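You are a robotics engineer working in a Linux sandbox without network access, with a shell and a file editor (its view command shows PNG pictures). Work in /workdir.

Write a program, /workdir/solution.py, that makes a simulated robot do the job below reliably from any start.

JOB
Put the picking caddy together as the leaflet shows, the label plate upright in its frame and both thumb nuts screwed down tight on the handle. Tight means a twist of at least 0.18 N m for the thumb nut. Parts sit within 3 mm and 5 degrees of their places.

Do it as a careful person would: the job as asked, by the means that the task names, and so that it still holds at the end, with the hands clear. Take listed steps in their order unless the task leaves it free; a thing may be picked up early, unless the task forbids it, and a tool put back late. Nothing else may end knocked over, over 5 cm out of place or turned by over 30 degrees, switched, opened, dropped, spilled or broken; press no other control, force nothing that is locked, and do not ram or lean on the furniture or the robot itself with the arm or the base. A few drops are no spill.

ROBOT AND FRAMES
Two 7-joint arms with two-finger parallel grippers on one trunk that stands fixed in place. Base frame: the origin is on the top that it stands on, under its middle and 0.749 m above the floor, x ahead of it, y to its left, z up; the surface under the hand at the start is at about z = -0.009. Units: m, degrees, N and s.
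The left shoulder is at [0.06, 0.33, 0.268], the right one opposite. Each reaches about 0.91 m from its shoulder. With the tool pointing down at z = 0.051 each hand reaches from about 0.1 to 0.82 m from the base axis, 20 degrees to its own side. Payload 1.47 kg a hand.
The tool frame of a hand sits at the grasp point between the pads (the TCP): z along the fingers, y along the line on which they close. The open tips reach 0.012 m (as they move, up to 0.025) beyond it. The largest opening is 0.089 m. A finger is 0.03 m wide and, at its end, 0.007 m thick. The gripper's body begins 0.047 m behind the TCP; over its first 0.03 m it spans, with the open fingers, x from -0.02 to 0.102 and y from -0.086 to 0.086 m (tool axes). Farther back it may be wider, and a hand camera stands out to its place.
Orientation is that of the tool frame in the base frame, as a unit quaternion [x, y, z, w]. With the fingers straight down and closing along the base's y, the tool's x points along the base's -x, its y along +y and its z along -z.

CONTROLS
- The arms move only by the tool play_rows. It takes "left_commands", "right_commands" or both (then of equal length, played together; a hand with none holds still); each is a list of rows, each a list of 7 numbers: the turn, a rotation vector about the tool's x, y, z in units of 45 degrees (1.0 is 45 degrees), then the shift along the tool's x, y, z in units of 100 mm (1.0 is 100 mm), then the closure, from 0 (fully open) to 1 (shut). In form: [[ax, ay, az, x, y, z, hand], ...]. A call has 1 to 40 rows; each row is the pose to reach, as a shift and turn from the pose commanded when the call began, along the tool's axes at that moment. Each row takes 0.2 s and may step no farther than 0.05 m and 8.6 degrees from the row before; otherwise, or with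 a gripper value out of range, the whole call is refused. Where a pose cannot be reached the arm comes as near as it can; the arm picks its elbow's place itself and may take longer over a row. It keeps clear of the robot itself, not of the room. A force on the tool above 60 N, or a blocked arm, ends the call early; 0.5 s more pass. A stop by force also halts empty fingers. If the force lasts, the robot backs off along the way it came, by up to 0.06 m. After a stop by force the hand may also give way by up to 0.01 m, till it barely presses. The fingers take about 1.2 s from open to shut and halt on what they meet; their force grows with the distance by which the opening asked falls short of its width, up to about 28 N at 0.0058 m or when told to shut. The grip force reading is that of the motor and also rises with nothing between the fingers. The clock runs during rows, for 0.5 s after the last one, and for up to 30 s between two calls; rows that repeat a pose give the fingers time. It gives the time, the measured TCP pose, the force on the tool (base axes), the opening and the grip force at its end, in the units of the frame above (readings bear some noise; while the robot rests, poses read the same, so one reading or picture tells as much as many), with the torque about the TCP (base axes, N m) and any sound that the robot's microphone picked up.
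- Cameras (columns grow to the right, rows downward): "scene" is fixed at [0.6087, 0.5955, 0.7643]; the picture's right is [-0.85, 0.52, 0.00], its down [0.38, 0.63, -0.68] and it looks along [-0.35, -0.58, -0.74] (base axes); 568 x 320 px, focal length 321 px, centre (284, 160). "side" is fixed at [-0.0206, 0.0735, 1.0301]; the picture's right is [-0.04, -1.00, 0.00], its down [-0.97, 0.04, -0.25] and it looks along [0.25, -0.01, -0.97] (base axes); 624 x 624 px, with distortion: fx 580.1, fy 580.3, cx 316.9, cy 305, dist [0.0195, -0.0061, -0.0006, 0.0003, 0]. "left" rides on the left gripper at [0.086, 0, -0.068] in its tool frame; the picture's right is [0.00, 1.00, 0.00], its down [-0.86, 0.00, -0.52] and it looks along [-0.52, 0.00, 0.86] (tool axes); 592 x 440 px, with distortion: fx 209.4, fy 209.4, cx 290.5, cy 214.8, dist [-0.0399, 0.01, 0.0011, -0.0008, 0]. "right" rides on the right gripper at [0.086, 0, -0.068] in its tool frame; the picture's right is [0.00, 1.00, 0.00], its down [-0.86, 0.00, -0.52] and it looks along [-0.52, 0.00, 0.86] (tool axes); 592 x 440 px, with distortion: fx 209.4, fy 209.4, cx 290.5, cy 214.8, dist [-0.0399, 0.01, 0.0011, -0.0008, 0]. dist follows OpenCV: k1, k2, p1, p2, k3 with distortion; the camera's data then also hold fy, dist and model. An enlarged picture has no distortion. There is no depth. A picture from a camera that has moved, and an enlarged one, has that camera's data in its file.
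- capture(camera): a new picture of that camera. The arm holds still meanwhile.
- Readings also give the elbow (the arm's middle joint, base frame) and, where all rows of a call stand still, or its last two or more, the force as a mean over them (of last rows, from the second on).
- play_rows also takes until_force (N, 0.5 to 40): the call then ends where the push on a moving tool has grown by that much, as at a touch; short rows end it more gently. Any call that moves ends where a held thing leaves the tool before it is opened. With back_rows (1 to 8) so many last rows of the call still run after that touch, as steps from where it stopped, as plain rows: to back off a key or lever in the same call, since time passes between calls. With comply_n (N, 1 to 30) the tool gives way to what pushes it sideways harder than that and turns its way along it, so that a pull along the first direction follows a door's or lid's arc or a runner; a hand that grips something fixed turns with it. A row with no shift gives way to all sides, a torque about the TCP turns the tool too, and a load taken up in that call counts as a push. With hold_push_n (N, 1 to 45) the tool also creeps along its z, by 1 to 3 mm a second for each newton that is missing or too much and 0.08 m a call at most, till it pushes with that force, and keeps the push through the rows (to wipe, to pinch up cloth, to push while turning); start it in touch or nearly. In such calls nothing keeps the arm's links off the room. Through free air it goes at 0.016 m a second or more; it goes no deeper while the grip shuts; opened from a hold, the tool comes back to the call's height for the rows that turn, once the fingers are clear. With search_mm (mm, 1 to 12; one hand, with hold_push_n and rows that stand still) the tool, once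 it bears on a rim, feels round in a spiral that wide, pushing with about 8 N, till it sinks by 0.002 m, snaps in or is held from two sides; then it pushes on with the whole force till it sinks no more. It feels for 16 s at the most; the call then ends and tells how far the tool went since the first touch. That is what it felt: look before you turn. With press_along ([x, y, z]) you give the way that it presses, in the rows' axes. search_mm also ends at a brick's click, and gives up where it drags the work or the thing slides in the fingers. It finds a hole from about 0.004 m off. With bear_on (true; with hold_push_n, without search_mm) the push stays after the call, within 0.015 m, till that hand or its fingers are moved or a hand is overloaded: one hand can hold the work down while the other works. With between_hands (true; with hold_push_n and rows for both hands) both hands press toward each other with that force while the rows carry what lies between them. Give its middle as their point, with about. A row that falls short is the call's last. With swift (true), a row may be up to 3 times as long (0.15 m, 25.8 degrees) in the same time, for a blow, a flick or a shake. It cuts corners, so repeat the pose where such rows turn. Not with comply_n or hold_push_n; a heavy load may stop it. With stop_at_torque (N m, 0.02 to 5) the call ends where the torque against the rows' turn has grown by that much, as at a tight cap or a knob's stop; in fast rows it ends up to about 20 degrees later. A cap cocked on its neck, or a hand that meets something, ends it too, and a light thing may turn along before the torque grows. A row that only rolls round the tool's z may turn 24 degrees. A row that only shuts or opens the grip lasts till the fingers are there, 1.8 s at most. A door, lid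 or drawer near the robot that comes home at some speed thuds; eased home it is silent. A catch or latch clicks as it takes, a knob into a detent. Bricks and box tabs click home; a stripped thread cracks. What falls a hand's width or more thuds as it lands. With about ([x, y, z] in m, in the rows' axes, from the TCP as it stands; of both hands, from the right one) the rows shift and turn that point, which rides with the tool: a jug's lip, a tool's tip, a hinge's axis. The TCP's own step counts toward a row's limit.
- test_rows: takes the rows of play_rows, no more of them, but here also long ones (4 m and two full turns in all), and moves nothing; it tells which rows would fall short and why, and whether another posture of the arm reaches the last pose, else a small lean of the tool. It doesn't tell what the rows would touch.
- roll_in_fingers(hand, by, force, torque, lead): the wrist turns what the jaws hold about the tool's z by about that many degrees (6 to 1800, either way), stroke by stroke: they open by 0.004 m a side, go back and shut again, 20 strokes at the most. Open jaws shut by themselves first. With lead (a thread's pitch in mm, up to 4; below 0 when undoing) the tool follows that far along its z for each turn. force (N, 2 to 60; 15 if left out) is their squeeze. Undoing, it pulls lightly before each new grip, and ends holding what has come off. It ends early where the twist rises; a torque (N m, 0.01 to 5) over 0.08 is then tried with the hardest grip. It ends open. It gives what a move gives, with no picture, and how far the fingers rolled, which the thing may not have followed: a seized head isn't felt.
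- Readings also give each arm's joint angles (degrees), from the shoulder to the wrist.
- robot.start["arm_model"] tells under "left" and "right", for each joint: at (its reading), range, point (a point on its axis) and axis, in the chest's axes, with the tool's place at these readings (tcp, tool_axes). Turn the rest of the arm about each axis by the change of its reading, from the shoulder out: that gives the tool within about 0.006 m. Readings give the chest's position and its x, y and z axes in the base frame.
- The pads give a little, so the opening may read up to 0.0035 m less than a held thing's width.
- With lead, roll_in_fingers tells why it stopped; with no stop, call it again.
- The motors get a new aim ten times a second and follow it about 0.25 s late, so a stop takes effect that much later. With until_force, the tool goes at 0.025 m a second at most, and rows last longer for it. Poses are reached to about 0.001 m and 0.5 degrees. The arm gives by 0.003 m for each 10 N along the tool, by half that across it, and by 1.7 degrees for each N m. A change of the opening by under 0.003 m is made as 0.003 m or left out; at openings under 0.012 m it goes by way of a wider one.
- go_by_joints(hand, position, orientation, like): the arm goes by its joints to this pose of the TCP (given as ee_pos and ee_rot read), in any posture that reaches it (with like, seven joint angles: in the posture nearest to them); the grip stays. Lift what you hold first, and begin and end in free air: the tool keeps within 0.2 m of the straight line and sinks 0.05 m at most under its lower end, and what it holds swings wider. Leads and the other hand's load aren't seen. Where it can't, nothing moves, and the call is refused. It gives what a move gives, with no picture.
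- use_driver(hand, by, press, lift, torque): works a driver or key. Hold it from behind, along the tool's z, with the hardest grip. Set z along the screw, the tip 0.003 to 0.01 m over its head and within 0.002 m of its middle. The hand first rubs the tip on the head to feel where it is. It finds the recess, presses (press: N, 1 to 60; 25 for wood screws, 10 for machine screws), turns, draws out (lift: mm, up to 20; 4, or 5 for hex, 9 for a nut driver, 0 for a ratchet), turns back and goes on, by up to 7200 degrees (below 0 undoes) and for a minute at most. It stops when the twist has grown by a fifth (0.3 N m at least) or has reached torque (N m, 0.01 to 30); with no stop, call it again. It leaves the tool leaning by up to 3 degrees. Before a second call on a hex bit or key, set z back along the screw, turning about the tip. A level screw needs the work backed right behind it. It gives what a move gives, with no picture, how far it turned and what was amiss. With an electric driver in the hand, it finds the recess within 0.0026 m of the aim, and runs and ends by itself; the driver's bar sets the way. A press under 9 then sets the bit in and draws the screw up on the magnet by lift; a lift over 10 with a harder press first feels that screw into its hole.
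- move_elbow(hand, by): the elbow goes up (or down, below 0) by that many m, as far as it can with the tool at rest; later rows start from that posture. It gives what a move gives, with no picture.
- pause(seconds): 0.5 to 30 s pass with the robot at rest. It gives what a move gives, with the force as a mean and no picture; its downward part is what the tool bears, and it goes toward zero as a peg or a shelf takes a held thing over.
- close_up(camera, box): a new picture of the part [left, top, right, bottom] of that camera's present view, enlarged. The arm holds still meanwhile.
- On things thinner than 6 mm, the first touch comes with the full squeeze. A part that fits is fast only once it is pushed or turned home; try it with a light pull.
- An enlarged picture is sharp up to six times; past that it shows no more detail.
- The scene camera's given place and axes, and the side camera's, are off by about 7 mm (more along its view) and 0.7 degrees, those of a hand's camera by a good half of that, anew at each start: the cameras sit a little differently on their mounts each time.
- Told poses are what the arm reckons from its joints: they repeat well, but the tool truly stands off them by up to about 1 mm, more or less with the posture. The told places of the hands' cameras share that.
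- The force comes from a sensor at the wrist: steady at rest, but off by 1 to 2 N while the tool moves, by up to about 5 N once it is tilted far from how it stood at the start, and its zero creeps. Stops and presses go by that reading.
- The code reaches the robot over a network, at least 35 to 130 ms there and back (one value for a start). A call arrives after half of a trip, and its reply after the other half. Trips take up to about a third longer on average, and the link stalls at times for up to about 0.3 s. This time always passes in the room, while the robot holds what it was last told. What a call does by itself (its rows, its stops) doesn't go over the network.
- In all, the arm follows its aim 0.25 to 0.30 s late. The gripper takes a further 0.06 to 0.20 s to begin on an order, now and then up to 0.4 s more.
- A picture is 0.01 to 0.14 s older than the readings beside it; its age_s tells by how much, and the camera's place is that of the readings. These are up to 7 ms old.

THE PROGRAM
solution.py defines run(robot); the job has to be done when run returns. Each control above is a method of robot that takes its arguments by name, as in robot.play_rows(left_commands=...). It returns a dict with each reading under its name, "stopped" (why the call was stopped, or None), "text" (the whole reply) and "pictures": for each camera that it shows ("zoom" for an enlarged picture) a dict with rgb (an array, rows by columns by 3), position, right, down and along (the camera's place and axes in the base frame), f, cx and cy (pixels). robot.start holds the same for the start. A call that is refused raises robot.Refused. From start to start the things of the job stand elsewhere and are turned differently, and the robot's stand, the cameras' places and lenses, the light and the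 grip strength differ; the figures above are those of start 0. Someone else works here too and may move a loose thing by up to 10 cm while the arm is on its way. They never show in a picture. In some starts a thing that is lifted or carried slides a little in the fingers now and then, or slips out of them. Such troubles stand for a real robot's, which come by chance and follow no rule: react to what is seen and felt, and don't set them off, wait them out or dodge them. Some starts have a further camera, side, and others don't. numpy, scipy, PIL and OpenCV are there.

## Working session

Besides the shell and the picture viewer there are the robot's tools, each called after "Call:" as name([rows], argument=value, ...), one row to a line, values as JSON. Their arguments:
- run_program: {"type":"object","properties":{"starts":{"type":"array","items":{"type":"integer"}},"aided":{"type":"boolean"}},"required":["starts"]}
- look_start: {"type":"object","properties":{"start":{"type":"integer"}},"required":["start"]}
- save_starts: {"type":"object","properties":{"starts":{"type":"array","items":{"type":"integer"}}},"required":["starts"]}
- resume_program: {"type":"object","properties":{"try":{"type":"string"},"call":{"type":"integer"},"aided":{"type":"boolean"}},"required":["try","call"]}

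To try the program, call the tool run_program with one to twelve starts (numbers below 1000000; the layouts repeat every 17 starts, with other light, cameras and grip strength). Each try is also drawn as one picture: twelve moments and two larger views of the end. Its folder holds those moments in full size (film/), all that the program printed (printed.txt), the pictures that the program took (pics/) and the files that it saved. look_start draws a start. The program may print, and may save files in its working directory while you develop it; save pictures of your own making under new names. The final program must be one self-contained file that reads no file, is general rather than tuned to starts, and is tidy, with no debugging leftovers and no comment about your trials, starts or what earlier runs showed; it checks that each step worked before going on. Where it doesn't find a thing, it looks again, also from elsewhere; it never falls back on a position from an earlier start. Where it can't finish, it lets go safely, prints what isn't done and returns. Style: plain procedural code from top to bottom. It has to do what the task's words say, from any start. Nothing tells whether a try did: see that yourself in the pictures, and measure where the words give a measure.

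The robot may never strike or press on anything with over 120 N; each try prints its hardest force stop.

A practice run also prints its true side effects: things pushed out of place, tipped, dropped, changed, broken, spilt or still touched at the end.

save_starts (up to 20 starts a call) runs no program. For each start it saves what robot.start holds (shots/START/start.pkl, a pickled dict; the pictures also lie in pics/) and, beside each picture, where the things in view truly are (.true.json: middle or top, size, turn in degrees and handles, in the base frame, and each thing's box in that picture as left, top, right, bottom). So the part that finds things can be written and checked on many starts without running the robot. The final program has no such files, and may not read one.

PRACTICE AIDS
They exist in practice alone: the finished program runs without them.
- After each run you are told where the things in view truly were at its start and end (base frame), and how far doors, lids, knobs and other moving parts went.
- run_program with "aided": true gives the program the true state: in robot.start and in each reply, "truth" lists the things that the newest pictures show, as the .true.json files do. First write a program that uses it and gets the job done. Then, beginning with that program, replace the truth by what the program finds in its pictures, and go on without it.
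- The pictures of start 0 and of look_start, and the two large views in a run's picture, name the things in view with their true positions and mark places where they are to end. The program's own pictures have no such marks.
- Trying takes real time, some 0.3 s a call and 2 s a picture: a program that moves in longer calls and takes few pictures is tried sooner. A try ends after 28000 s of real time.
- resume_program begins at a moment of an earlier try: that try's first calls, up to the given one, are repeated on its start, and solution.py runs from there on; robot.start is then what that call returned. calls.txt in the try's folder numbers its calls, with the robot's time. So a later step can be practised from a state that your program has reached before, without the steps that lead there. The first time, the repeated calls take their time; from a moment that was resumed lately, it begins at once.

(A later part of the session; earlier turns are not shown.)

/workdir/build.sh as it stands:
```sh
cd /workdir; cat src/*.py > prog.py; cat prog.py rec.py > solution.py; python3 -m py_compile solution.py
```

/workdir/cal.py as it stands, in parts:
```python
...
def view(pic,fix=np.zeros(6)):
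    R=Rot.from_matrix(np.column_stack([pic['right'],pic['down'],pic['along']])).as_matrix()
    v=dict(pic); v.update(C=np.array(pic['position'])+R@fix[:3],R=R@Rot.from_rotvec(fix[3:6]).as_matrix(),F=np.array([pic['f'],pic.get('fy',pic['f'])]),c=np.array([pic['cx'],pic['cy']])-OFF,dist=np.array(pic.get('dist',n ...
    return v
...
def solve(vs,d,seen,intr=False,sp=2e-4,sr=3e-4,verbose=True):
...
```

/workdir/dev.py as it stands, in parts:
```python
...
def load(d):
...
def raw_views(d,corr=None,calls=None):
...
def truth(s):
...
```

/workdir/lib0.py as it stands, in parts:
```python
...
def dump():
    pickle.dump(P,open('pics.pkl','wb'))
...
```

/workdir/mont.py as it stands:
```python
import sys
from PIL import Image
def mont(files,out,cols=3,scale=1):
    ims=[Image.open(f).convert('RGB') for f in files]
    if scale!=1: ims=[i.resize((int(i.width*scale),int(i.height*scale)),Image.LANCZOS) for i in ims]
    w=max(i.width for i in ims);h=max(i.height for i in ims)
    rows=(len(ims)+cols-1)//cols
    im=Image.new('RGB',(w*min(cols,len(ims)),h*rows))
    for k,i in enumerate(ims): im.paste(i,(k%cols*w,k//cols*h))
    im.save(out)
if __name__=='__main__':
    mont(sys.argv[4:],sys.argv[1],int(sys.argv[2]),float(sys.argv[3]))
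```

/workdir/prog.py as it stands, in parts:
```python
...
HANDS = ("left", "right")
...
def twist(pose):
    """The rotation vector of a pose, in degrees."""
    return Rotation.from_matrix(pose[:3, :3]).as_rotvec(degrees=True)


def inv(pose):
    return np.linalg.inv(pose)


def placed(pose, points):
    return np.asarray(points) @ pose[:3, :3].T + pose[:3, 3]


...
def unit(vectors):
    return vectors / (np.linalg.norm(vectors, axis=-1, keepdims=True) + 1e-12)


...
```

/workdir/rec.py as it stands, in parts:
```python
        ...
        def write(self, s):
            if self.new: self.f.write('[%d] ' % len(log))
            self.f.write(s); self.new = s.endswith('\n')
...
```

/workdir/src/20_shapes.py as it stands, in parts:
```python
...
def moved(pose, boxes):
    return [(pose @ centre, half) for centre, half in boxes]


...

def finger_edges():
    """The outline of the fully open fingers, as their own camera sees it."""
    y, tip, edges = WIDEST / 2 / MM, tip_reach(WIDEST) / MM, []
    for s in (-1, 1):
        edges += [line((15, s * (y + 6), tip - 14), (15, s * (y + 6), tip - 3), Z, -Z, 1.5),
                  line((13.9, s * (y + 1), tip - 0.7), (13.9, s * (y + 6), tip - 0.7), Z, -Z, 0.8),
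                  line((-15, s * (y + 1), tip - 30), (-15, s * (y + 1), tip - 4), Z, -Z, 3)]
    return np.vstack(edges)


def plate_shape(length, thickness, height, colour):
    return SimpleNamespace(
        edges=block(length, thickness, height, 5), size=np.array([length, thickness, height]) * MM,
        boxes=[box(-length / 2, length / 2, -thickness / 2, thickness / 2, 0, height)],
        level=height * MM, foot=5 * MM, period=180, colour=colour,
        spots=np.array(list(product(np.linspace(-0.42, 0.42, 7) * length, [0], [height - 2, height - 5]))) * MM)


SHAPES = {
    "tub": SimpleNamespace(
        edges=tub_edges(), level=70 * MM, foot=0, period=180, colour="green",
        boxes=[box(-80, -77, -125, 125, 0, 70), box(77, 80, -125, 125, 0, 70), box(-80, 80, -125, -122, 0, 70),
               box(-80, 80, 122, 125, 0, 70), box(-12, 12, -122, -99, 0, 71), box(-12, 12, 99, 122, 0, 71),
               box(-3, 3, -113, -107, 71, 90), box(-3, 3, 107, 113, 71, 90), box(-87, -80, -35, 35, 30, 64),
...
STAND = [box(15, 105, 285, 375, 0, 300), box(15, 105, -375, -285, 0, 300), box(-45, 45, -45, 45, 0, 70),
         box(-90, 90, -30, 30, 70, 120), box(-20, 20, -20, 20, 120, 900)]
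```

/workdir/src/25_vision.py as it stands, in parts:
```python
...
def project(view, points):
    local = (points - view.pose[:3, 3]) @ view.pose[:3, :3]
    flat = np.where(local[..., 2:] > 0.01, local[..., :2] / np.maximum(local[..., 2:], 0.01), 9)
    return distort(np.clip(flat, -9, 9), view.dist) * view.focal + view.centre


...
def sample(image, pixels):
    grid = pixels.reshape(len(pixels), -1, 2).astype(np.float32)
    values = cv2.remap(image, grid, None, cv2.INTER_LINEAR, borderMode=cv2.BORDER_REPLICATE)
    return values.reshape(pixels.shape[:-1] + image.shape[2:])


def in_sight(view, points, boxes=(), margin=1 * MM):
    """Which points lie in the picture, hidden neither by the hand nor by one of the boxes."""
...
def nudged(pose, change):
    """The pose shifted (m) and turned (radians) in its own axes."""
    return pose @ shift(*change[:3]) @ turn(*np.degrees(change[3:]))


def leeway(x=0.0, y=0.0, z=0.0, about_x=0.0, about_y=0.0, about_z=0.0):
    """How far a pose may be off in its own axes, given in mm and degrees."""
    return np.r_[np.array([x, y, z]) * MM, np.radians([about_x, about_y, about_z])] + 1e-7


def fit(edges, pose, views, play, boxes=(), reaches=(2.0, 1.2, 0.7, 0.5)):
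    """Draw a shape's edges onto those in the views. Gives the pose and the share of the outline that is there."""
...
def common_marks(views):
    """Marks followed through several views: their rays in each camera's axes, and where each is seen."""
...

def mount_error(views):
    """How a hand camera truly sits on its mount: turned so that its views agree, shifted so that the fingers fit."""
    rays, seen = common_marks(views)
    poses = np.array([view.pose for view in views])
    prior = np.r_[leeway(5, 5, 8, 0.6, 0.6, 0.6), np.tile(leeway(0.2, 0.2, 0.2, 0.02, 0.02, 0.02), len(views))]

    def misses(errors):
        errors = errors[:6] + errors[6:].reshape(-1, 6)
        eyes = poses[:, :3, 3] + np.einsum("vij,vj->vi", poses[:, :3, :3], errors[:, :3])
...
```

View /workdir/start0/pics/000_side.png

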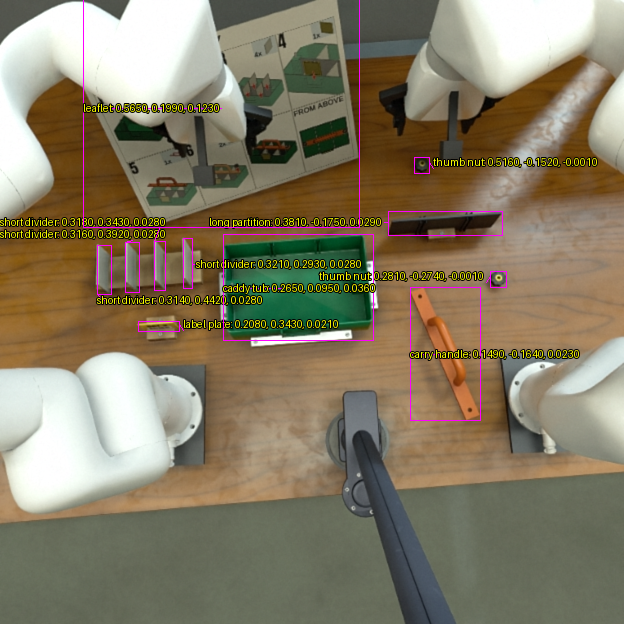

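```bash
cd /workdir && cat orth.py cal.py | head -120; ls runs/008_start0 runs/008_start0/pics; python3 mont.py pics/m.png 3 0.8 runs/008_start0/pics/0{01,02,03,04,05,06,07,08,09}*.png 2>&1 | tail -1
```

```text
from cal import *
def ortho(v,O,U,V,ur,vr,s,grid=10,gain=1.0,title=''):
    us=np.arange(ur[0]*s,ur[1]*s)/s; ws=np.arange(vr[1]*s,vr[0]*s,-1)/s
    X=np.array(O)+us[None,:,None]*1e-3*np.array(U)+ws[:,None,None]*1e-3*np.array(V)
    im=cv2.remap(v['rgb'],project(v,X).astype(np.float32),None,cv2.INTER_CUBIC)
    im=(255*(im/255)**(1/gain)).astype(np.uint8); o=im.copy()
    for u in range(int(np.ceil(ur[0]/grid))*grid,int(ur[1])+1,grid):
        x=int(round((u-ur[0])*s)); cv2.line(o,(x,0),(x,9999),(255,255,255),1); cv2.putText(im,str(u),(x+1,10),0,0.36,(255,0,255),1); cv2.putText(o,str(u),(x+1,10),0,0.36,(255,0,255),1)
    for w in range(int(np.ceil(vr[0]/grid))*grid,int(vr[1])+1,grid):
        y=int(round((vr[1]-w)*s)); cv2.line(o,(0,y),(9999,y),(255,255,255),1); cv2.putText(im,str(w),(0,y-1),0,0.36,(255,0,255),1); cv2.putText(o,str(w),(0,y-1),0,0.36,(255,0,255),1)
    im=cv2.addWeighted(im,0.78,o,0.22,0); cv2.putText(im,title,(30,im.shape[0]-5),0,0.5,(255,255,0),1)
    return im
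def sheet(ims,out,width=1900):
    x=y=h=0; pos=[]
    for i in ims:
        if x+i.shape[1]>width: x=0; y+=h+4; h=0
        pos.append((x,y)); x+=i.shape[1]+4; h=max(h,i.shape[0])
    A=np.zeros((y+h,max(p[0]+i.shape[1] for p,i in zip(pos,ims)),3),np.uint8)
    for (x,y),i in zip(pos,ims): A[y:y+i.shape[0],x:x+i.shape[1]]=i
    cv2.imwrite(out,A[...,::-1])
import numpy as np, cv2, pickle, time, sys
from scipy.spatial.transform import Rotation as Rot
from scipy.optimize import least_squares
def view(pic,fix=np.zeros(6)):
    R=Rot.from_matrix(np.column_stack([pic['right'],pic['down'],pic['along']])).as_matrix()
    v=dict(pic); v.update(C=np.array(pic['position'])+R@fix[:3],R=R@Rot.from_rotvec(fix[3:6]).as_matrix(),F=np.array([pic['f'],pic.get('fy',pic['f'])]),c=np.array([pic['cx'],pic['cy']])-OFF,dist=np.array(pic.get('dist',np.zeros(5))))
    return v
OFF=0.5
def distort(n,d):
    x,y=n[...,0],n[...,1]; r2=np.minimum(x*x+y*y,6); k=1+r2*(d[0]+r2*(d[1]+r2*d[4]))
    return np.stack([x*k+2*d[2]*x*y+d[3]*(r2+2*x*x),y*k+d[2]*(r2+2*y*y)+2*d[3]*x*y],-1)
def project(v,X):
    c=(np.asarray(X)-v['C'])@v['R']
    return distort(c[...,:2]/np.maximum(c[...,2:],1e-4),v['dist'])*v['F']+v['c']
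def rays(v,uv):
    t=(np.asarray(uv,float)-v['c'])/v['F']; n=t.copy()
    for _ in range(12): n=n+t-distort(n,v['dist'])
    d=np.concatenate([n,np.ones_like(n[...,:1])],-1)@v['R'].T
    return d/np.linalg.norm(d,axis=-1,keepdims=True)
def sphere(g):
    g=(g-500)/460; s=(g**2).sum(-1,keepdims=True); return np.concatenate([2*g,s-1],-1)/(1+s)
def tracks(vs):
    dirs=sphere(np.stack(np.meshgrid(np.arange(1000.),np.arange(1000.)),-1))
    ims=[];masks=[]
    for v in vs:
        uv=project(v,v['C']+dirs).astype(np.float32)
        g=np.log(v['rgb'].astype(np.float32).mean(2)+20)
        m=np.full(g.shape,255,np.uint8); cx,cy=v['c'].astype(int)
        m[cy+145:]=0; cv2.fillPoly(m,[np.array([[cx-30,cy+5],[cx+30,cy+5],[cx+60,cy+80],[cx+190,cy+145],[cx-190,cy+145],[cx-60,cy+80]])],0)
        g=cv2.remap(g,uv,None,cv2.INTER_CUBIC,borderMode=cv2.BORDER_REPLICATE); m=cv2.remap(m,uv,None,cv2.INTER_NEAREST)
        g=cv2.GaussianBlur(g,(0,0),1.0)-cv2.GaussianBlur(g,(0,0),4)
        g=g/np.sqrt(cv2.GaussianBlur(g*g,(0,0),8)+0.03**2)
        ims.append(np.clip(128+45*g,0,255).astype(np.uint8)); masks.append(cv2.erode(m,np.ones((19,19))))
    obs=[]; free=np.full((1000,1000),255,np.uint8)
    for i in range(len(vs)):
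        p=cv2.goodFeaturesToTrack(ims[i],120,0.05,10,mask=masks[i],blockSize=7)[:,0]
        o=np.full((len(p),len(vs),2),np.nan); o[:,i]=p
        d=sphere(p.astype(float)); X=vs[i]['C']+d*((vs[i]['C'][2]-0.03)/np.maximum(-d[:,2:],0.4))
        for j in range(len(vs)):
            if j==i: continue
            e=X-vs[j]['C']; e/=np.linalg.norm(e,axis=1,keepdims=True); q=(500+460*e[:,:2]/(1-e[:,2:])).astype(np.float32)
            q,ok,_=cv2.calcOpticalFlowPyrLK(ims[i],ims[j],p,q,winSize=(13,13),maxLevel=2,flags=cv2.OPTFLOW_USE_INITIAL_FLOW)
            for k in np.flatnonzero(ok[:,0]):
                x,y=np.clip(q[k],0,999).astype(int)
                if masks[j][y,x] and cv2.matchTemplate(cv2.getRectSubPix(ims[i],(15,15),p[k]),cv2.getRectSubPix(ims[j],(15,15),q[k]),cv2.TM_CCOEFF_NORMED)[0,0]>0.88: o[k,j]=q[k]
        obs.append(o)
    obs=np.concatenate(obs); seen=~np.isnan(obs[...,0]); keep=seen.sum(1)>=3
    return sphere(np.nan_to_num(obs[keep])),seen[keep]
def solve(vs,d,seen,intr=False,sp=2e-4,sr=3e-4,verbose=True):
    C0=np.array([v['C'] for v in vs]); R0=np.array([v['R'] for v in vs]); n=len(vs)
    local=np.einsum('pvi,vij->pvj',d,R0)
    def miss(x):
        e=x[:6]+x[10:].reshape(n,6)
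        C=C0+np.einsum('vij,vj->vi',R0,e[:,:3]); R=R0@Rot.from_rotvec(e[:,3:]).as_matrix()
        l=local
        if intr:
            nn=l[...,:2]/np.maximum(l[...,2:],.1); nn=nn*(1+x[6]+x[9]*(nn**2).sum(-1,keepdims=True))+x[7:9]; l=np.concatenate([nn,np.ones_like(nn[...,:1])],-1); l/=np.linalg.norm(l,axis=-1,keepdims=True)
        r=np.einsum('vij,pvj->pvi',R,l)*seen[...,None]
        # inverse depth along the mean ray, from the mean centre
        m=r.sum(1); m/=np.linalg.norm(m,axis=1,keepdims=True)
        b=(C-(seen@C/seen.sum(1)[:,None])[:,None])*seen[...,None]
        A=np.eye(3)*seen.sum(1)[:,None,None]-r.transpose(0,2,1)@r
        rhs=(b-r*(r*b).sum(-1,keepdims=True)).sum(1)
        X=np.linalg.solve(A+1e-9*np.eye(3),rhs[...,None])[...,0]
        t=X[:,None]-b; t/=np.linalg.norm(t,axis=-1,keepdims=True)+1e-9
        return (t-r)*seen[...,None]*210
    prior=np.r_[[0.005]*3,[0.01]*3,[0.02]*4,([sp]*3+[sr]*3)*n]
    x=np.zeros(len(prior))
    for lim in (3,1,0.6):
        x=least_squares(lambda x:np.r_[miss(x)[seen].ravel()/0.5,x/prior],x,x_scale=prior,loss='soft_l1',max_nfev=8).x
        err=np.linalg.norm(miss(x),axis=-1)
        good=err.max(1)<lim; local,seen=local[good],seen[good]
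    s=least_squares(lambda x:np.r_[miss(x)[seen].ravel()/0.5,x/prior],x,x_scale=prior,max_nfev=5); x=s.x
    sd=np.sqrt(np.diag(np.linalg.inv(s.jac.T@s.jac)))
    if verbose: print('n',len(seen),'/',len(d),'rms %.2f'%np.sqrt((miss(x)[seen]**2).sum(1).mean()),'t',np.round(x[:3]*1e3,2),'r',np.round(np.degrees(x[3:6]),3),'intr',np.round(x[6:10],4),'sd',np.round(sd[:3]*1e3,2),np.round(np.degrees(sd[3:6]),3),'view dev',np.round(x[10:].reshape(n,6).std(0)*[1e3,1e3,1e3,57,57,57],2))
    return x
if __name__=='__main__':
    P=pickle.load(open(sys.argv[1]+'/pics.pkl','rb'))
    for h in ('left','right'):
        t=time.time(); vs=[view(p) for p in P if p['tag']=='cal' and p['hand']==h]
        d,seen=tracks(vs); print(time.time()-t)
        solve(vs,d,seen); solve(vs,d,seen,True); solve(vs,d,seen,sp=1e-5,sr=1e-5); print(time.time()-t)
        print([np.round(v['pose'][1].T@(v['C']-v['pose'][0])*1e3,1) for v in vs[:3]])
runs/008_start0:
calls.txt
corr.pkl
film
film.png
log.txt
pics
printed.txt
rec.pkl
solution.py

runs/008_start0/pics:
000_left.json
000_left.png
000_right.json
000_right.png
000_scene.json
000_scene.png
000_side.json
000_side.png
016_left.json
016_left.png
018_left.json
018_left.png
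021_left.json
021_left.png
023_left.json
023_left.png
026_left.json
026_left.png
028_left.json
028_left.png
030_left.json
030_left.png
033_left.json
033_left.png
036_left.json
036_left.png
042_right.json
042_right.png
044_right.json
044_right.png
047_right.json
047_right.png
049_right.json
049_right.png
052_right.json
052_right.png
054_right.json
054_right.png
056_right.json
056_right.png
059_right.json
059_right.png
062_right.json
062_right.png
FileNotFoundError: [Errno 2] No such file or directory: 'runs/008_start0/pics/001*.png'
```

```bash
cd /workdir && python3 mont.py pics/m.png 4 0.8 runs/008_start0/pics/0{16,21,23,28,30,36}_left.png runs/008_start0/pics/0{42,47,49,54,56,62}_right.png
```

```text
(no output)
```

View /workdir/pics/m.png

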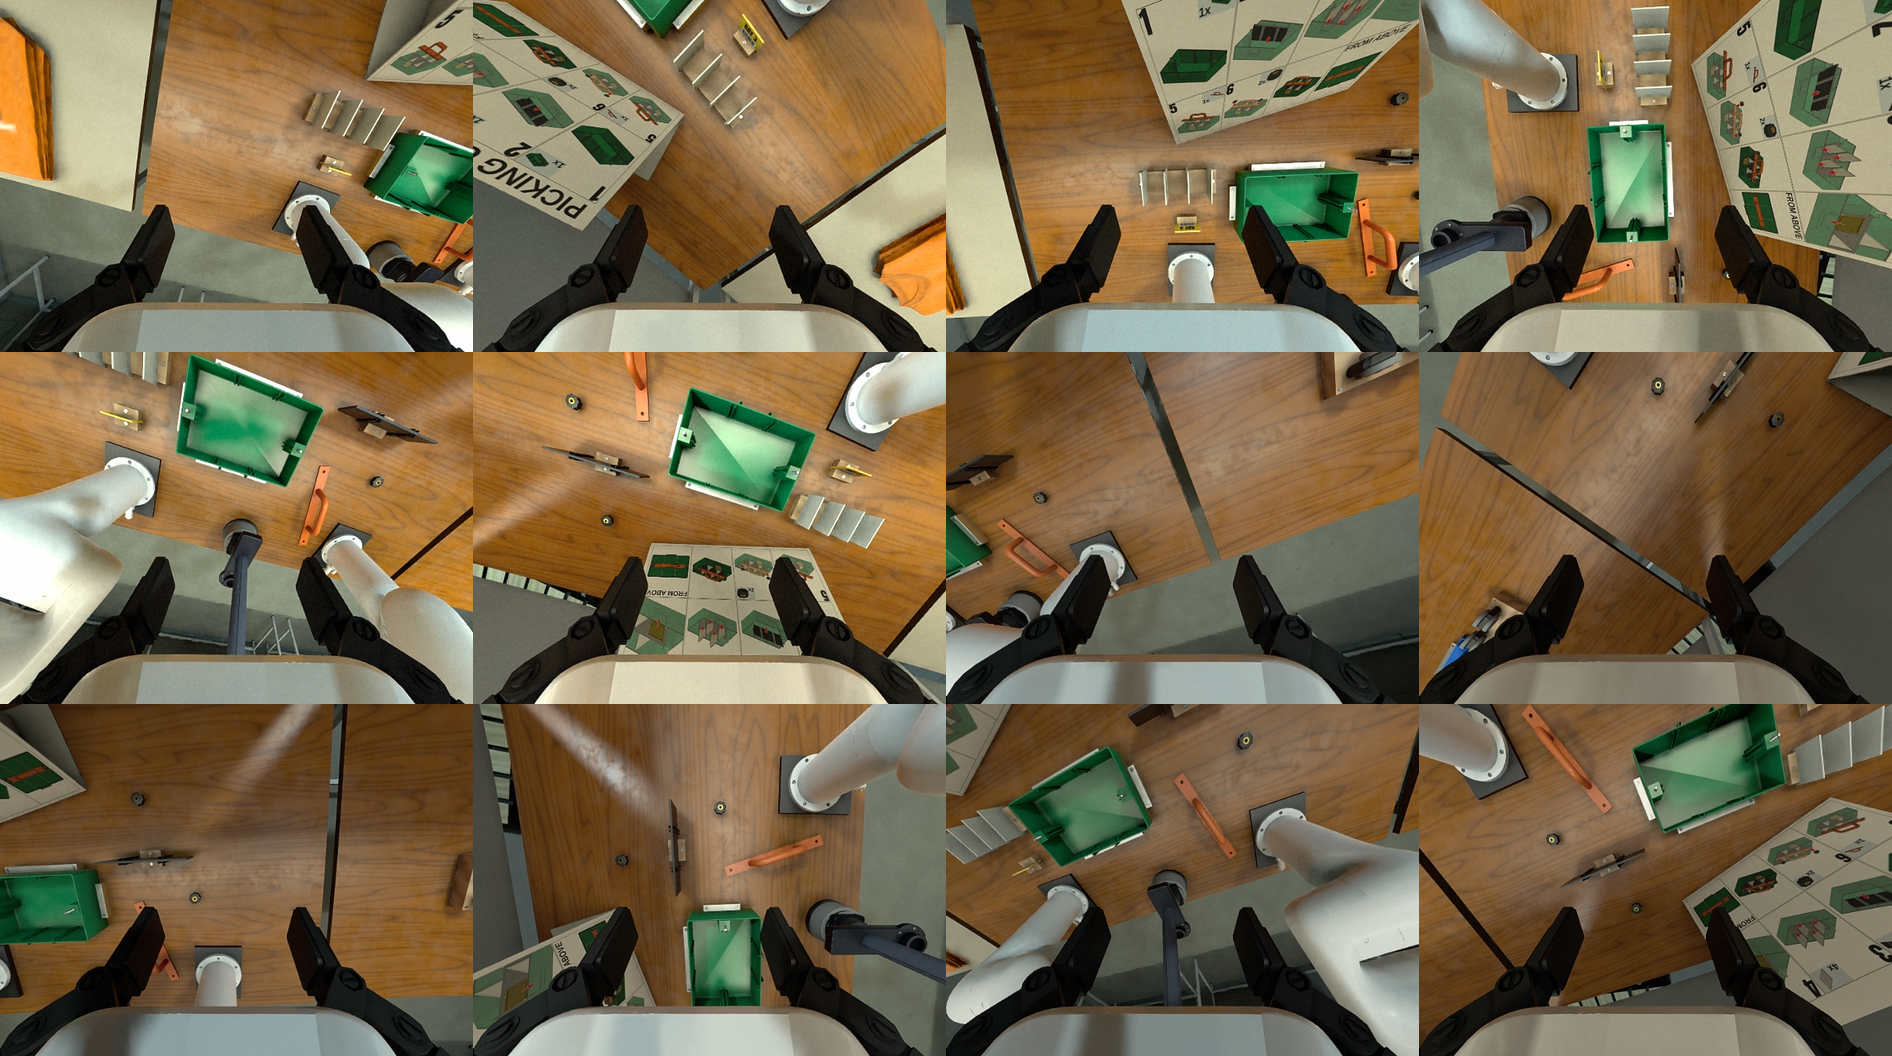

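```bash
cd /workdir && python3 - <<'E'
import re
s=open('src/25_vision.py').read()
i=s.index('def mount_error')
s=s[:i]+'''def calibrate(views):
    """The correction to a hand camera's place that makes its views agree, and the marks that they show."""
    rays, seen = common_marks(views)
    poses = np.array([view.pose for view in views])
    prior = np.r_[leeway(5, 5, 8, 0.6, 0.6, 0.6), np.tile(leeway(0.2, 0.2, 0.2, 0.02, 0.02, 0.02), len(views))]

    def intersect(errors):
        errors = errors[:6] + errors[6:].reshape(-1, 6)
        eyes = poses[:, :3, 3] + np.einsum("vij,vj->vi", poses[:, :3, :3], errors[:, :3])
        axes = poses[:, :3, :3] @ Rotation.from_rotvec(errors[:, 3:]).as_matrix()
        sight = np.einsum("vij,mvj->mvi", axes, rays) * seen[..., None]
        spread = np.eye(3) * (seen.sum(1) + 1e-9)[:, None, None] - sight.transpose(0, 2, 1) @ sight
        pull = seen @ eyes - (sight * (sight * eyes).sum(-1, keepdims=True)).sum(1)
        marks = np.linalg.solve(spread, pull[..., None]).transpose(0, 2, 1)
        return marks[:, 0], (unit(marks - eyes) - sight) * seen[..., None] * views[0].focal[0]

    errors = np.zeros(len(prior))
    for limit in (8, 3, 1.2, 0.7):
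        good = np.linalg.norm(intersect(errors)[1], axis=-1).max(1) < limit
        rays, seen = rays[good], seen[good]
        errors = least_squares(lambda e: np.r_[2 * intersect(e)[1][seen].ravel(), e / prior], errors,
                               x_scale=prior, loss="soft_l1", max_nfev=6).x
    print("marks", len(seen), (errors[:3] * 1e3).round(1), np.degrees(errors[3:6]).round(2))  # DEBUG
    return nudged(np.eye(4), errors[:6]), intersect(errors)[0]
'''
open('src/25_vision.py','w').write(s)
s=open('src/20_shapes.py').read()
i=s.index('def finger_edges'); j=s.index('def plate_shape')
open('fingers_old.py','w').write(s[i:j])
open('src/20_shapes.py','w').write(s[:i]+s[j:])
E
cat > t3.py <<'E'
from dev import *
for d in ['runs/007_start2']+sorted(glob.glob('runs/008_*')):
    V=raw_views(d); t=time.time(); s=int(d.split('start')[1]); T=truth(s)
    res={h:calibrate([v for v in V if v.hand==h]) for h in HANDS}
    corr={h:res[h][0] for h in HANDS}
    zs=[]
    for h in HANDS:
        z=res[h][1][:,2]; z=z[np.abs(z)<0.03]; m=z[np.argmax((np.abs(z-z[:,None])<0.0015).sum(1))]; zs.append((len(z),round(1e3*(np.median(z[np.abs(z-m)<0.003])-T['nut'][0][2,3]),2)))
    corr['table']=np.median(z[np.abs(z-m)<0.003])
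    pickle.dump(corr,open(d+'/corr.pkl','wb'))
    print(s,zs)
E
python3 t3.py | grep -v marks
cat > t4.py <<'E'
from dev import *
out={}
for d in ['runs/007_start2']+sorted(glob.glob('runs/008_*')):
    corr=pickle.load(open(d+'/corr.pkl','rb')); V=raw_views(d,corr); s=int(d.split('start')[1]); T=truth(s)
    for n,ts in T.items():
        for t in ts:
            boxes=STAND+[b for m,us in T.items() for u in us if u is not t for b in moved(u,SHAPES[m].boxes)]
            t0=time.time()
            p,sup=fit(SHAPES[n].edges,t,V,leeway(5,5,3,0,0,3),boxes,(6,4,2,1,.7))
            e=inv(t)@p
            col=np.concatenate([sample(v.image,project(v,placed(p,SHAPES[n].spots)))[in_sight(v,placed(p,SHAPES[n].spots),boxes)] for v in V])
            out.setdefault(n,[]).append(np.r_[s,e[:3,3]*1e3,twist(e)[2],sup,np.median(col,0),time.time()-t0])
np.set_printoptions(precision=2)
for n,a in out.items():
    a=np.array(a); print(n); print(a if len(a)<14 else a[::len(a)//13]); print('mean',a.mean(0),'\nsd',a.std(0))
E
python3 t4.py
```

```text
2 [(188, np.float64(0.95)), (424, np.float64(0.64))]
0 [(193, np.float64(-0.06)), (390, np.float64(0.68))]
1 [(225, np.float64(-0.25)), (289, np.float64(-0.84))]
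10 [(279, np.float64(-0.53)), (302, np.float64(-0.3))]
12 [(180, np.float64(0.91)), (155, np.float64(18.82))]
15 [(283, np.float64(1.09)), (145, np.float64(0.95))]
3 [(246, np.float64(-1.01)), (238, np.float64(-0.74))]
4 [(408, np.float64(-0.15)), (170, np.float64(0.08))]
5 [(269, np.float64(1.27)), (294, np.float64(-1.35))]
6 [(237, np.float64(-0.91)), (115, np.float64(19.27))]
7 [(182, np.float64(-0.96)), (341, np.float64(-1.08))]
8 [(295, np.float64(0.27)), (210, np.float64(-2.24))]
9 [(312, np.float64(0.52)), (221, np.float64(0.34))]
partition
[[ 2.   -0.89 -0.9   0.87  0.12  0.61 62.19 58.58 56.83  0.21]
 [ 0.   -1.71 -0.5   0.63  0.53  0.65 75.23 72.5  66.58  0.19]
 [ 1.    0.14  0.2  -0.71  0.39  0.66 60.35 59.29 55.99  0.21]
 [10.    0.56  0.07  0.58 -0.51  0.61 60.45 56.24 53.51  0.19]
 [12.    0.08  0.06 -0.69 -0.48  0.64 63.02 66.34 61.81  0.17]
 [15.    0.37 -0.21 -1.67 -0.49  0.48 50.74 39.51 31.08  0.21]
 [ 3.    0.84  0.35 -1.98  0.02  0.54 53.43 51.37 47.8   0.21]
 [ 4.   -0.92  0.27  0.2   0.02  0.55 64.87 59.34 53.29  0.21]
 [ 5.   -0.48  0.19 -0.6  -0.03  0.54 63.97 64.61 59.15  0.2 ]
 [ 6.    0.26  0.17 -0.62  0.1   0.52 65.4  59.   59.31  0.18]
 [ 7.   -0.58  0.18 -0.41 -0.17  0.62 56.34 51.81 50.3   0.22]
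 [ 8.   -0.38  0.13 -1.15  0.36  0.61 64.5  59.17 57.55  0.2 ]
 [ 9.   -0.    0.43  0.84  0.42  0.54 67.51 55.72 54.82  0.19]]
mean [ 6.31 -0.21  0.04 -0.36  0.02  0.58 62.15 57.96 54.46  0.2 ] 
sd [4.27 0.68 0.35 0.9  0.34 0.05 6.03 7.66 8.2  0.01]
divider
[[  2.     0.59   2.33   0.74  -0.38   0.56 121.91 118.23 114.55   0.15]
 [  0.    -0.57   1.77   0.37  -0.07   0.62 198.6  199.47 176.58   0.16]
 [  1.    -0.62   0.19   1.36   0.14   0.6  157.01 161.64 154.47   0.16]
 [ 10.     0.46  -0.06   0.63  -0.26   0.57 151.29 155.49 143.79   0.17]
 [ 12.    -0.54   0.21   1.56  -0.26   0.61 163.79 173.7  158.87   0.17]
 [ 15.     0.04   1.12   2.36  -0.13   0.47 161.77 138.4  127.71   0.15]
 [  3.    -0.3    0.18   0.59  -0.07   0.51 138.88 137.09 118.98   0.15]
 [  4.     0.33   0.65   0.58  -0.19   0.64 162.14 151.82 129.8    0.16]
 [  5.    -0.09  -0.98   1.66  -0.49   0.63 162.29 166.14 161.83   0.16]
 [  6.    -0.44  -0.06   1.73  -0.39   0.58 125.85 124.11 118.13   0.18]
 [  7.     0.15   1.15   1.45  -0.61   0.57 138.43 132.42 117.21   0.15]
 [  8.    -0.3    0.71   0.56   0.52   0.65 159.79 159.66 149.43   0.16]
 [  9.    -0.01   0.93   2.34   0.36   0.55 125.77 118.75 108.71   0.17]]
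mean [  6.31  -0.01   0.52   1.13   0.12   0.59 149.57 148.96 137.71   0.17] 
sd [ 4.27  0.46  0.68  0.83  0.56  0.04 18.9  21.41 19.86  0.01]
label
[[  2.    -0.44   0.83   0.05   0.56   0.53 133.   121.05  54.09   0.14]
 [  0.    -0.97  -0.48  -0.16   1.26   0.59 224.06 207.8   96.02   0.16]
 [  1.    -0.15  -0.69  -1.2    0.49   0.58 167.58 165.16  55.02   0.17]
 [ 10.    -0.43   0.56   0.32   1.3    0.53 130.9  122.13  55.13   0.17]
 [ 12.     0.09   0.01   0.16  -0.07   0.57 157.49 157.61  53.1    0.18]
 [ 15.    -0.85   0.18   0.95   1.93   0.48 132.68 104.71  33.25   0.16]
 [  3.     0.39   0.5   -1.4    2.27   0.45 139.77 118.96  41.15   0.17]
 [  4.    -0.53  -0.08  -0.57   0.45   0.6  168.13 147.58  59.09   0.16]
 [  5.     1.02  -0.31   1.22  -0.1    0.56 171.72 157.15  60.99   0.16]
 [  6.     0.71  -0.45  -0.42   0.82   0.48 124.89 112.7   42.4    0.17]
 [  7.    -1.1    0.51  -0.5    0.68   0.56 139.   118.73  41.35   0.18]
 [  8.    -1.14  -0.22   0.44   0.99   0.58 138.76 131.79  57.06   0.17]
 [  9.    -0.6   -0.11   0.29   1.36   0.51 127.55 111.39  48.8    0.17]]
mean [  6.31  -0.31   0.02  -0.06   0.92   0.54 150.43 136.67  53.65   0.17] 
sd [ 4.27  0.66  0.45  0.73  0.67  0.05 26.44 28.01 14.59  0.01]
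handle
[[  2.    -0.55   0.67   2.29  -0.     0.63 180.16 107.29  51.     0.19]
 [  0.    -0.    -1.6    2.56  -0.13   0.6  185.   110.85  59.71   0.19]
 [  1.    -0.35  -0.54   1.06   0.45   0.66 192.6  106.37  36.24   0.19]
 [ 10.     0.09   0.31   1.43  -0.53   0.62 157.83  92.01  35.28   0.18]
 [ 12.    -0.63   0.5    1.42  -0.19   0.65 153.54  94.83  51.01   0.16]
 [ 15.     0.58  -0.24   1.63  -0.57   0.54 147.96  65.45  25.04   0.19]
 [  3.    -0.06   0.57   0.1    0.09   0.58 173.28 104.67  46.79   0.19]
 [  4.     0.51   0.07   0.84   0.46   0.63 173.36 103.42  24.31   0.18]
 [  5.     0.41  -0.15   2.12   0.13   0.56 209.37 128.3   55.24   0.19]
 [  6.     0.08  -0.45   2.36   0.01   0.66 175.21  98.02  44.33   0.16]
 [  7.     0.57  -0.54   0.09   0.25   0.64 160.19  82.17  20.83   0.2 ]
 [  8.    -0.07   0.27   0.89   0.38   0.63 171.9   95.88  53.91   0.19]
 [  9.    -0.3   -0.4    2.22   0.36   0.6  172.44  72.93  19.78   0.18]]
mean [  6.31   0.02  -0.12   1.46   0.06   0.62 173.3   97.09  40.27   0.18] 
sd [ 4.27  0.39  0.59  0.8   0.33  0.04 15.95 15.91 13.6   0.01]
nut
[[ 2.    0.03  1.05  1.75  0.91  0.59 35.67 33.12 28.93  0.16]
 [ 0.   -1.83  1.83  1.25  0.14  0.62 76.35 76.35 66.78  0.16]
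 [ 1.   -0.02  0.37  0.16 -0.53  0.64 60.02 57.49 48.7   0.17]
 [10.   -1.08  0.78  0.78  0.71  0.64 39.89 36.77 32.07  0.15]
 [12.    0.01  0.44  0.6   0.84  0.63 40.95 43.55 38.99  0.15]
 [15.    0.85  0.32  0.71 -0.33  0.54 48.29 36.94 28.47  0.16]
 [ 3.    0.26 -0.27 -0.69  0.23  0.56 54.07 53.29 46.37  0.16]
 [ 4.   -0.32  0.71  0.96  0.58  0.58 76.68 68.14 49.26  0.17]
 [ 5.    0.15 -0.75  0.35 -1.07  0.51 56.31 55.84 47.    0.17]
 [ 6.   -0.95  0.42  1.42 -0.46  0.51 54.05 50.27 46.02  0.16]
 [ 7.   -0.66  0.63  0.61 -0.82  0.59 54.28 50.91 43.06  0.16]
 [ 8.    0.04 -0.1   0.09 -0.13  0.63 62.95 58.59 53.8   0.17]
 [ 9.   -0.6   1.13  0.87  0.23  0.42 50.6  41.24 35.95  0.17]]
mean [ 6.31 -0.17  0.31  0.68 -0.3   0.57 57.44 53.26 45.13  0.16] 
sd [ 4.27  0.59  0.87  0.65  0.7   0.06 11.87 11.47 10.11  0.01]
tub
[[ 2.    0.44  0.18 -2.62 -0.07  0.57  6.37 55.25 25.41  0.15]
 [ 0.   -0.05  1.68 -2.97  0.51  0.6   6.15 85.38 45.27  0.15]
 [ 1.    0.07  0.94 -3.56  0.37  0.62  9.69 66.43 40.49  0.16]
 [10.    0.46 -0.03 -2.28 -0.51  0.62  3.95 51.4  26.98  0.16]
 [12.    0.08 -0.66 -3.3  -0.35  0.53  3.33 66.78 33.39  0.15]
 [15.    0.76  1.04 -2.43  0.19  0.59  4.19 45.95 17.87  0.16]
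 [ 3.   -0.13  0.2  -4.87  0.08  0.57  9.15 56.59 32.24  0.16]
 [ 4.    0.18 -0.15 -3.85 -0.03  0.59  5.94 57.57 28.56  0.16]
 [ 5.    0.31  0.35 -3.13 -0.2   0.62  5.14 69.92 38.74  0.15]
 [ 6.   -0.24 -0.64 -1.06 -0.03  0.56  5.58 67.72 36.14  0.16]
 [ 7.    0.8   1.09 -3.33 -0.13  0.57  6.84 60.85 23.04  0.16]
 [ 8.    0.19  0.12 -2.95  0.43  0.6   6.98 57.74 31.12  0.16]
 [ 9.    0.19 -0.19 -2.8   0.41  0.59  4.67 60.55 28.02  0.16]]
mean [ 6.31  0.24  0.3  -3.01  0.05  0.59  6.   61.7  31.33  0.16] 
sd [4.27 0.3  0.67 0.86 0.3  0.02 1.81 9.48 7.25 0.  ]
leaflet
[[  2.     0.92   0.44   0.01  -0.33   0.71 103.64  96.8   92.11   0.15]
 [  0.    -1.64  -0.21   0.98   0.06   0.71 159.49 151.4  122.49   0.16]
 [  1.    -0.18  -0.36  -1.84   0.46   0.7  134.52 133.64 125.7    0.17]
 [ 10.     0.41   0.49  -1.49  -0.24   0.71 113.94 112.98 103.15   0.17]
 [ 12.     0.08   0.65  -0.13  -0.04   0.81 137.89 144.88 128.01   0.15]
 [ 15.    -1.35   1.23  -1.53  -0.14   0.61 110.72  94.24  81.69   0.17]
 [  3.     1.01   0.23  -1.01   0.28   0.73 118.74 116.46 103.04   0.16]
 [  4.    -0.34   1.23  -1.41  -0.     0.73 144.79 133.31 109.98   0.16]
 [  5.    -0.19  -1.3    2.05   0.01   0.71 117.44 115.68 103.41   0.16]
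 [  6.    -0.56  -0.88   1.19  -0.28   0.77 114.75 105.91 103.3    0.16]
 [  7.    -0.4    1.    -0.62  -0.5    0.78 120.78 112.05  91.24   0.16]
 [  8.    -0.33   0.09  -0.47   0.35   0.67 125.97 121.58 111.7    0.17]
 [  9.     0.39  -0.79   2.11  -0.16   0.69 124.72 111.69 101.26   0.16]]
mean [  6.31  -0.17   0.14  -0.17  -0.04   0.72 125.18 119.28 105.93   0.16] 
sd [ 4.27  0.74  0.78  1.31  0.27  0.05 14.78 16.59 13.15  0.01]
```

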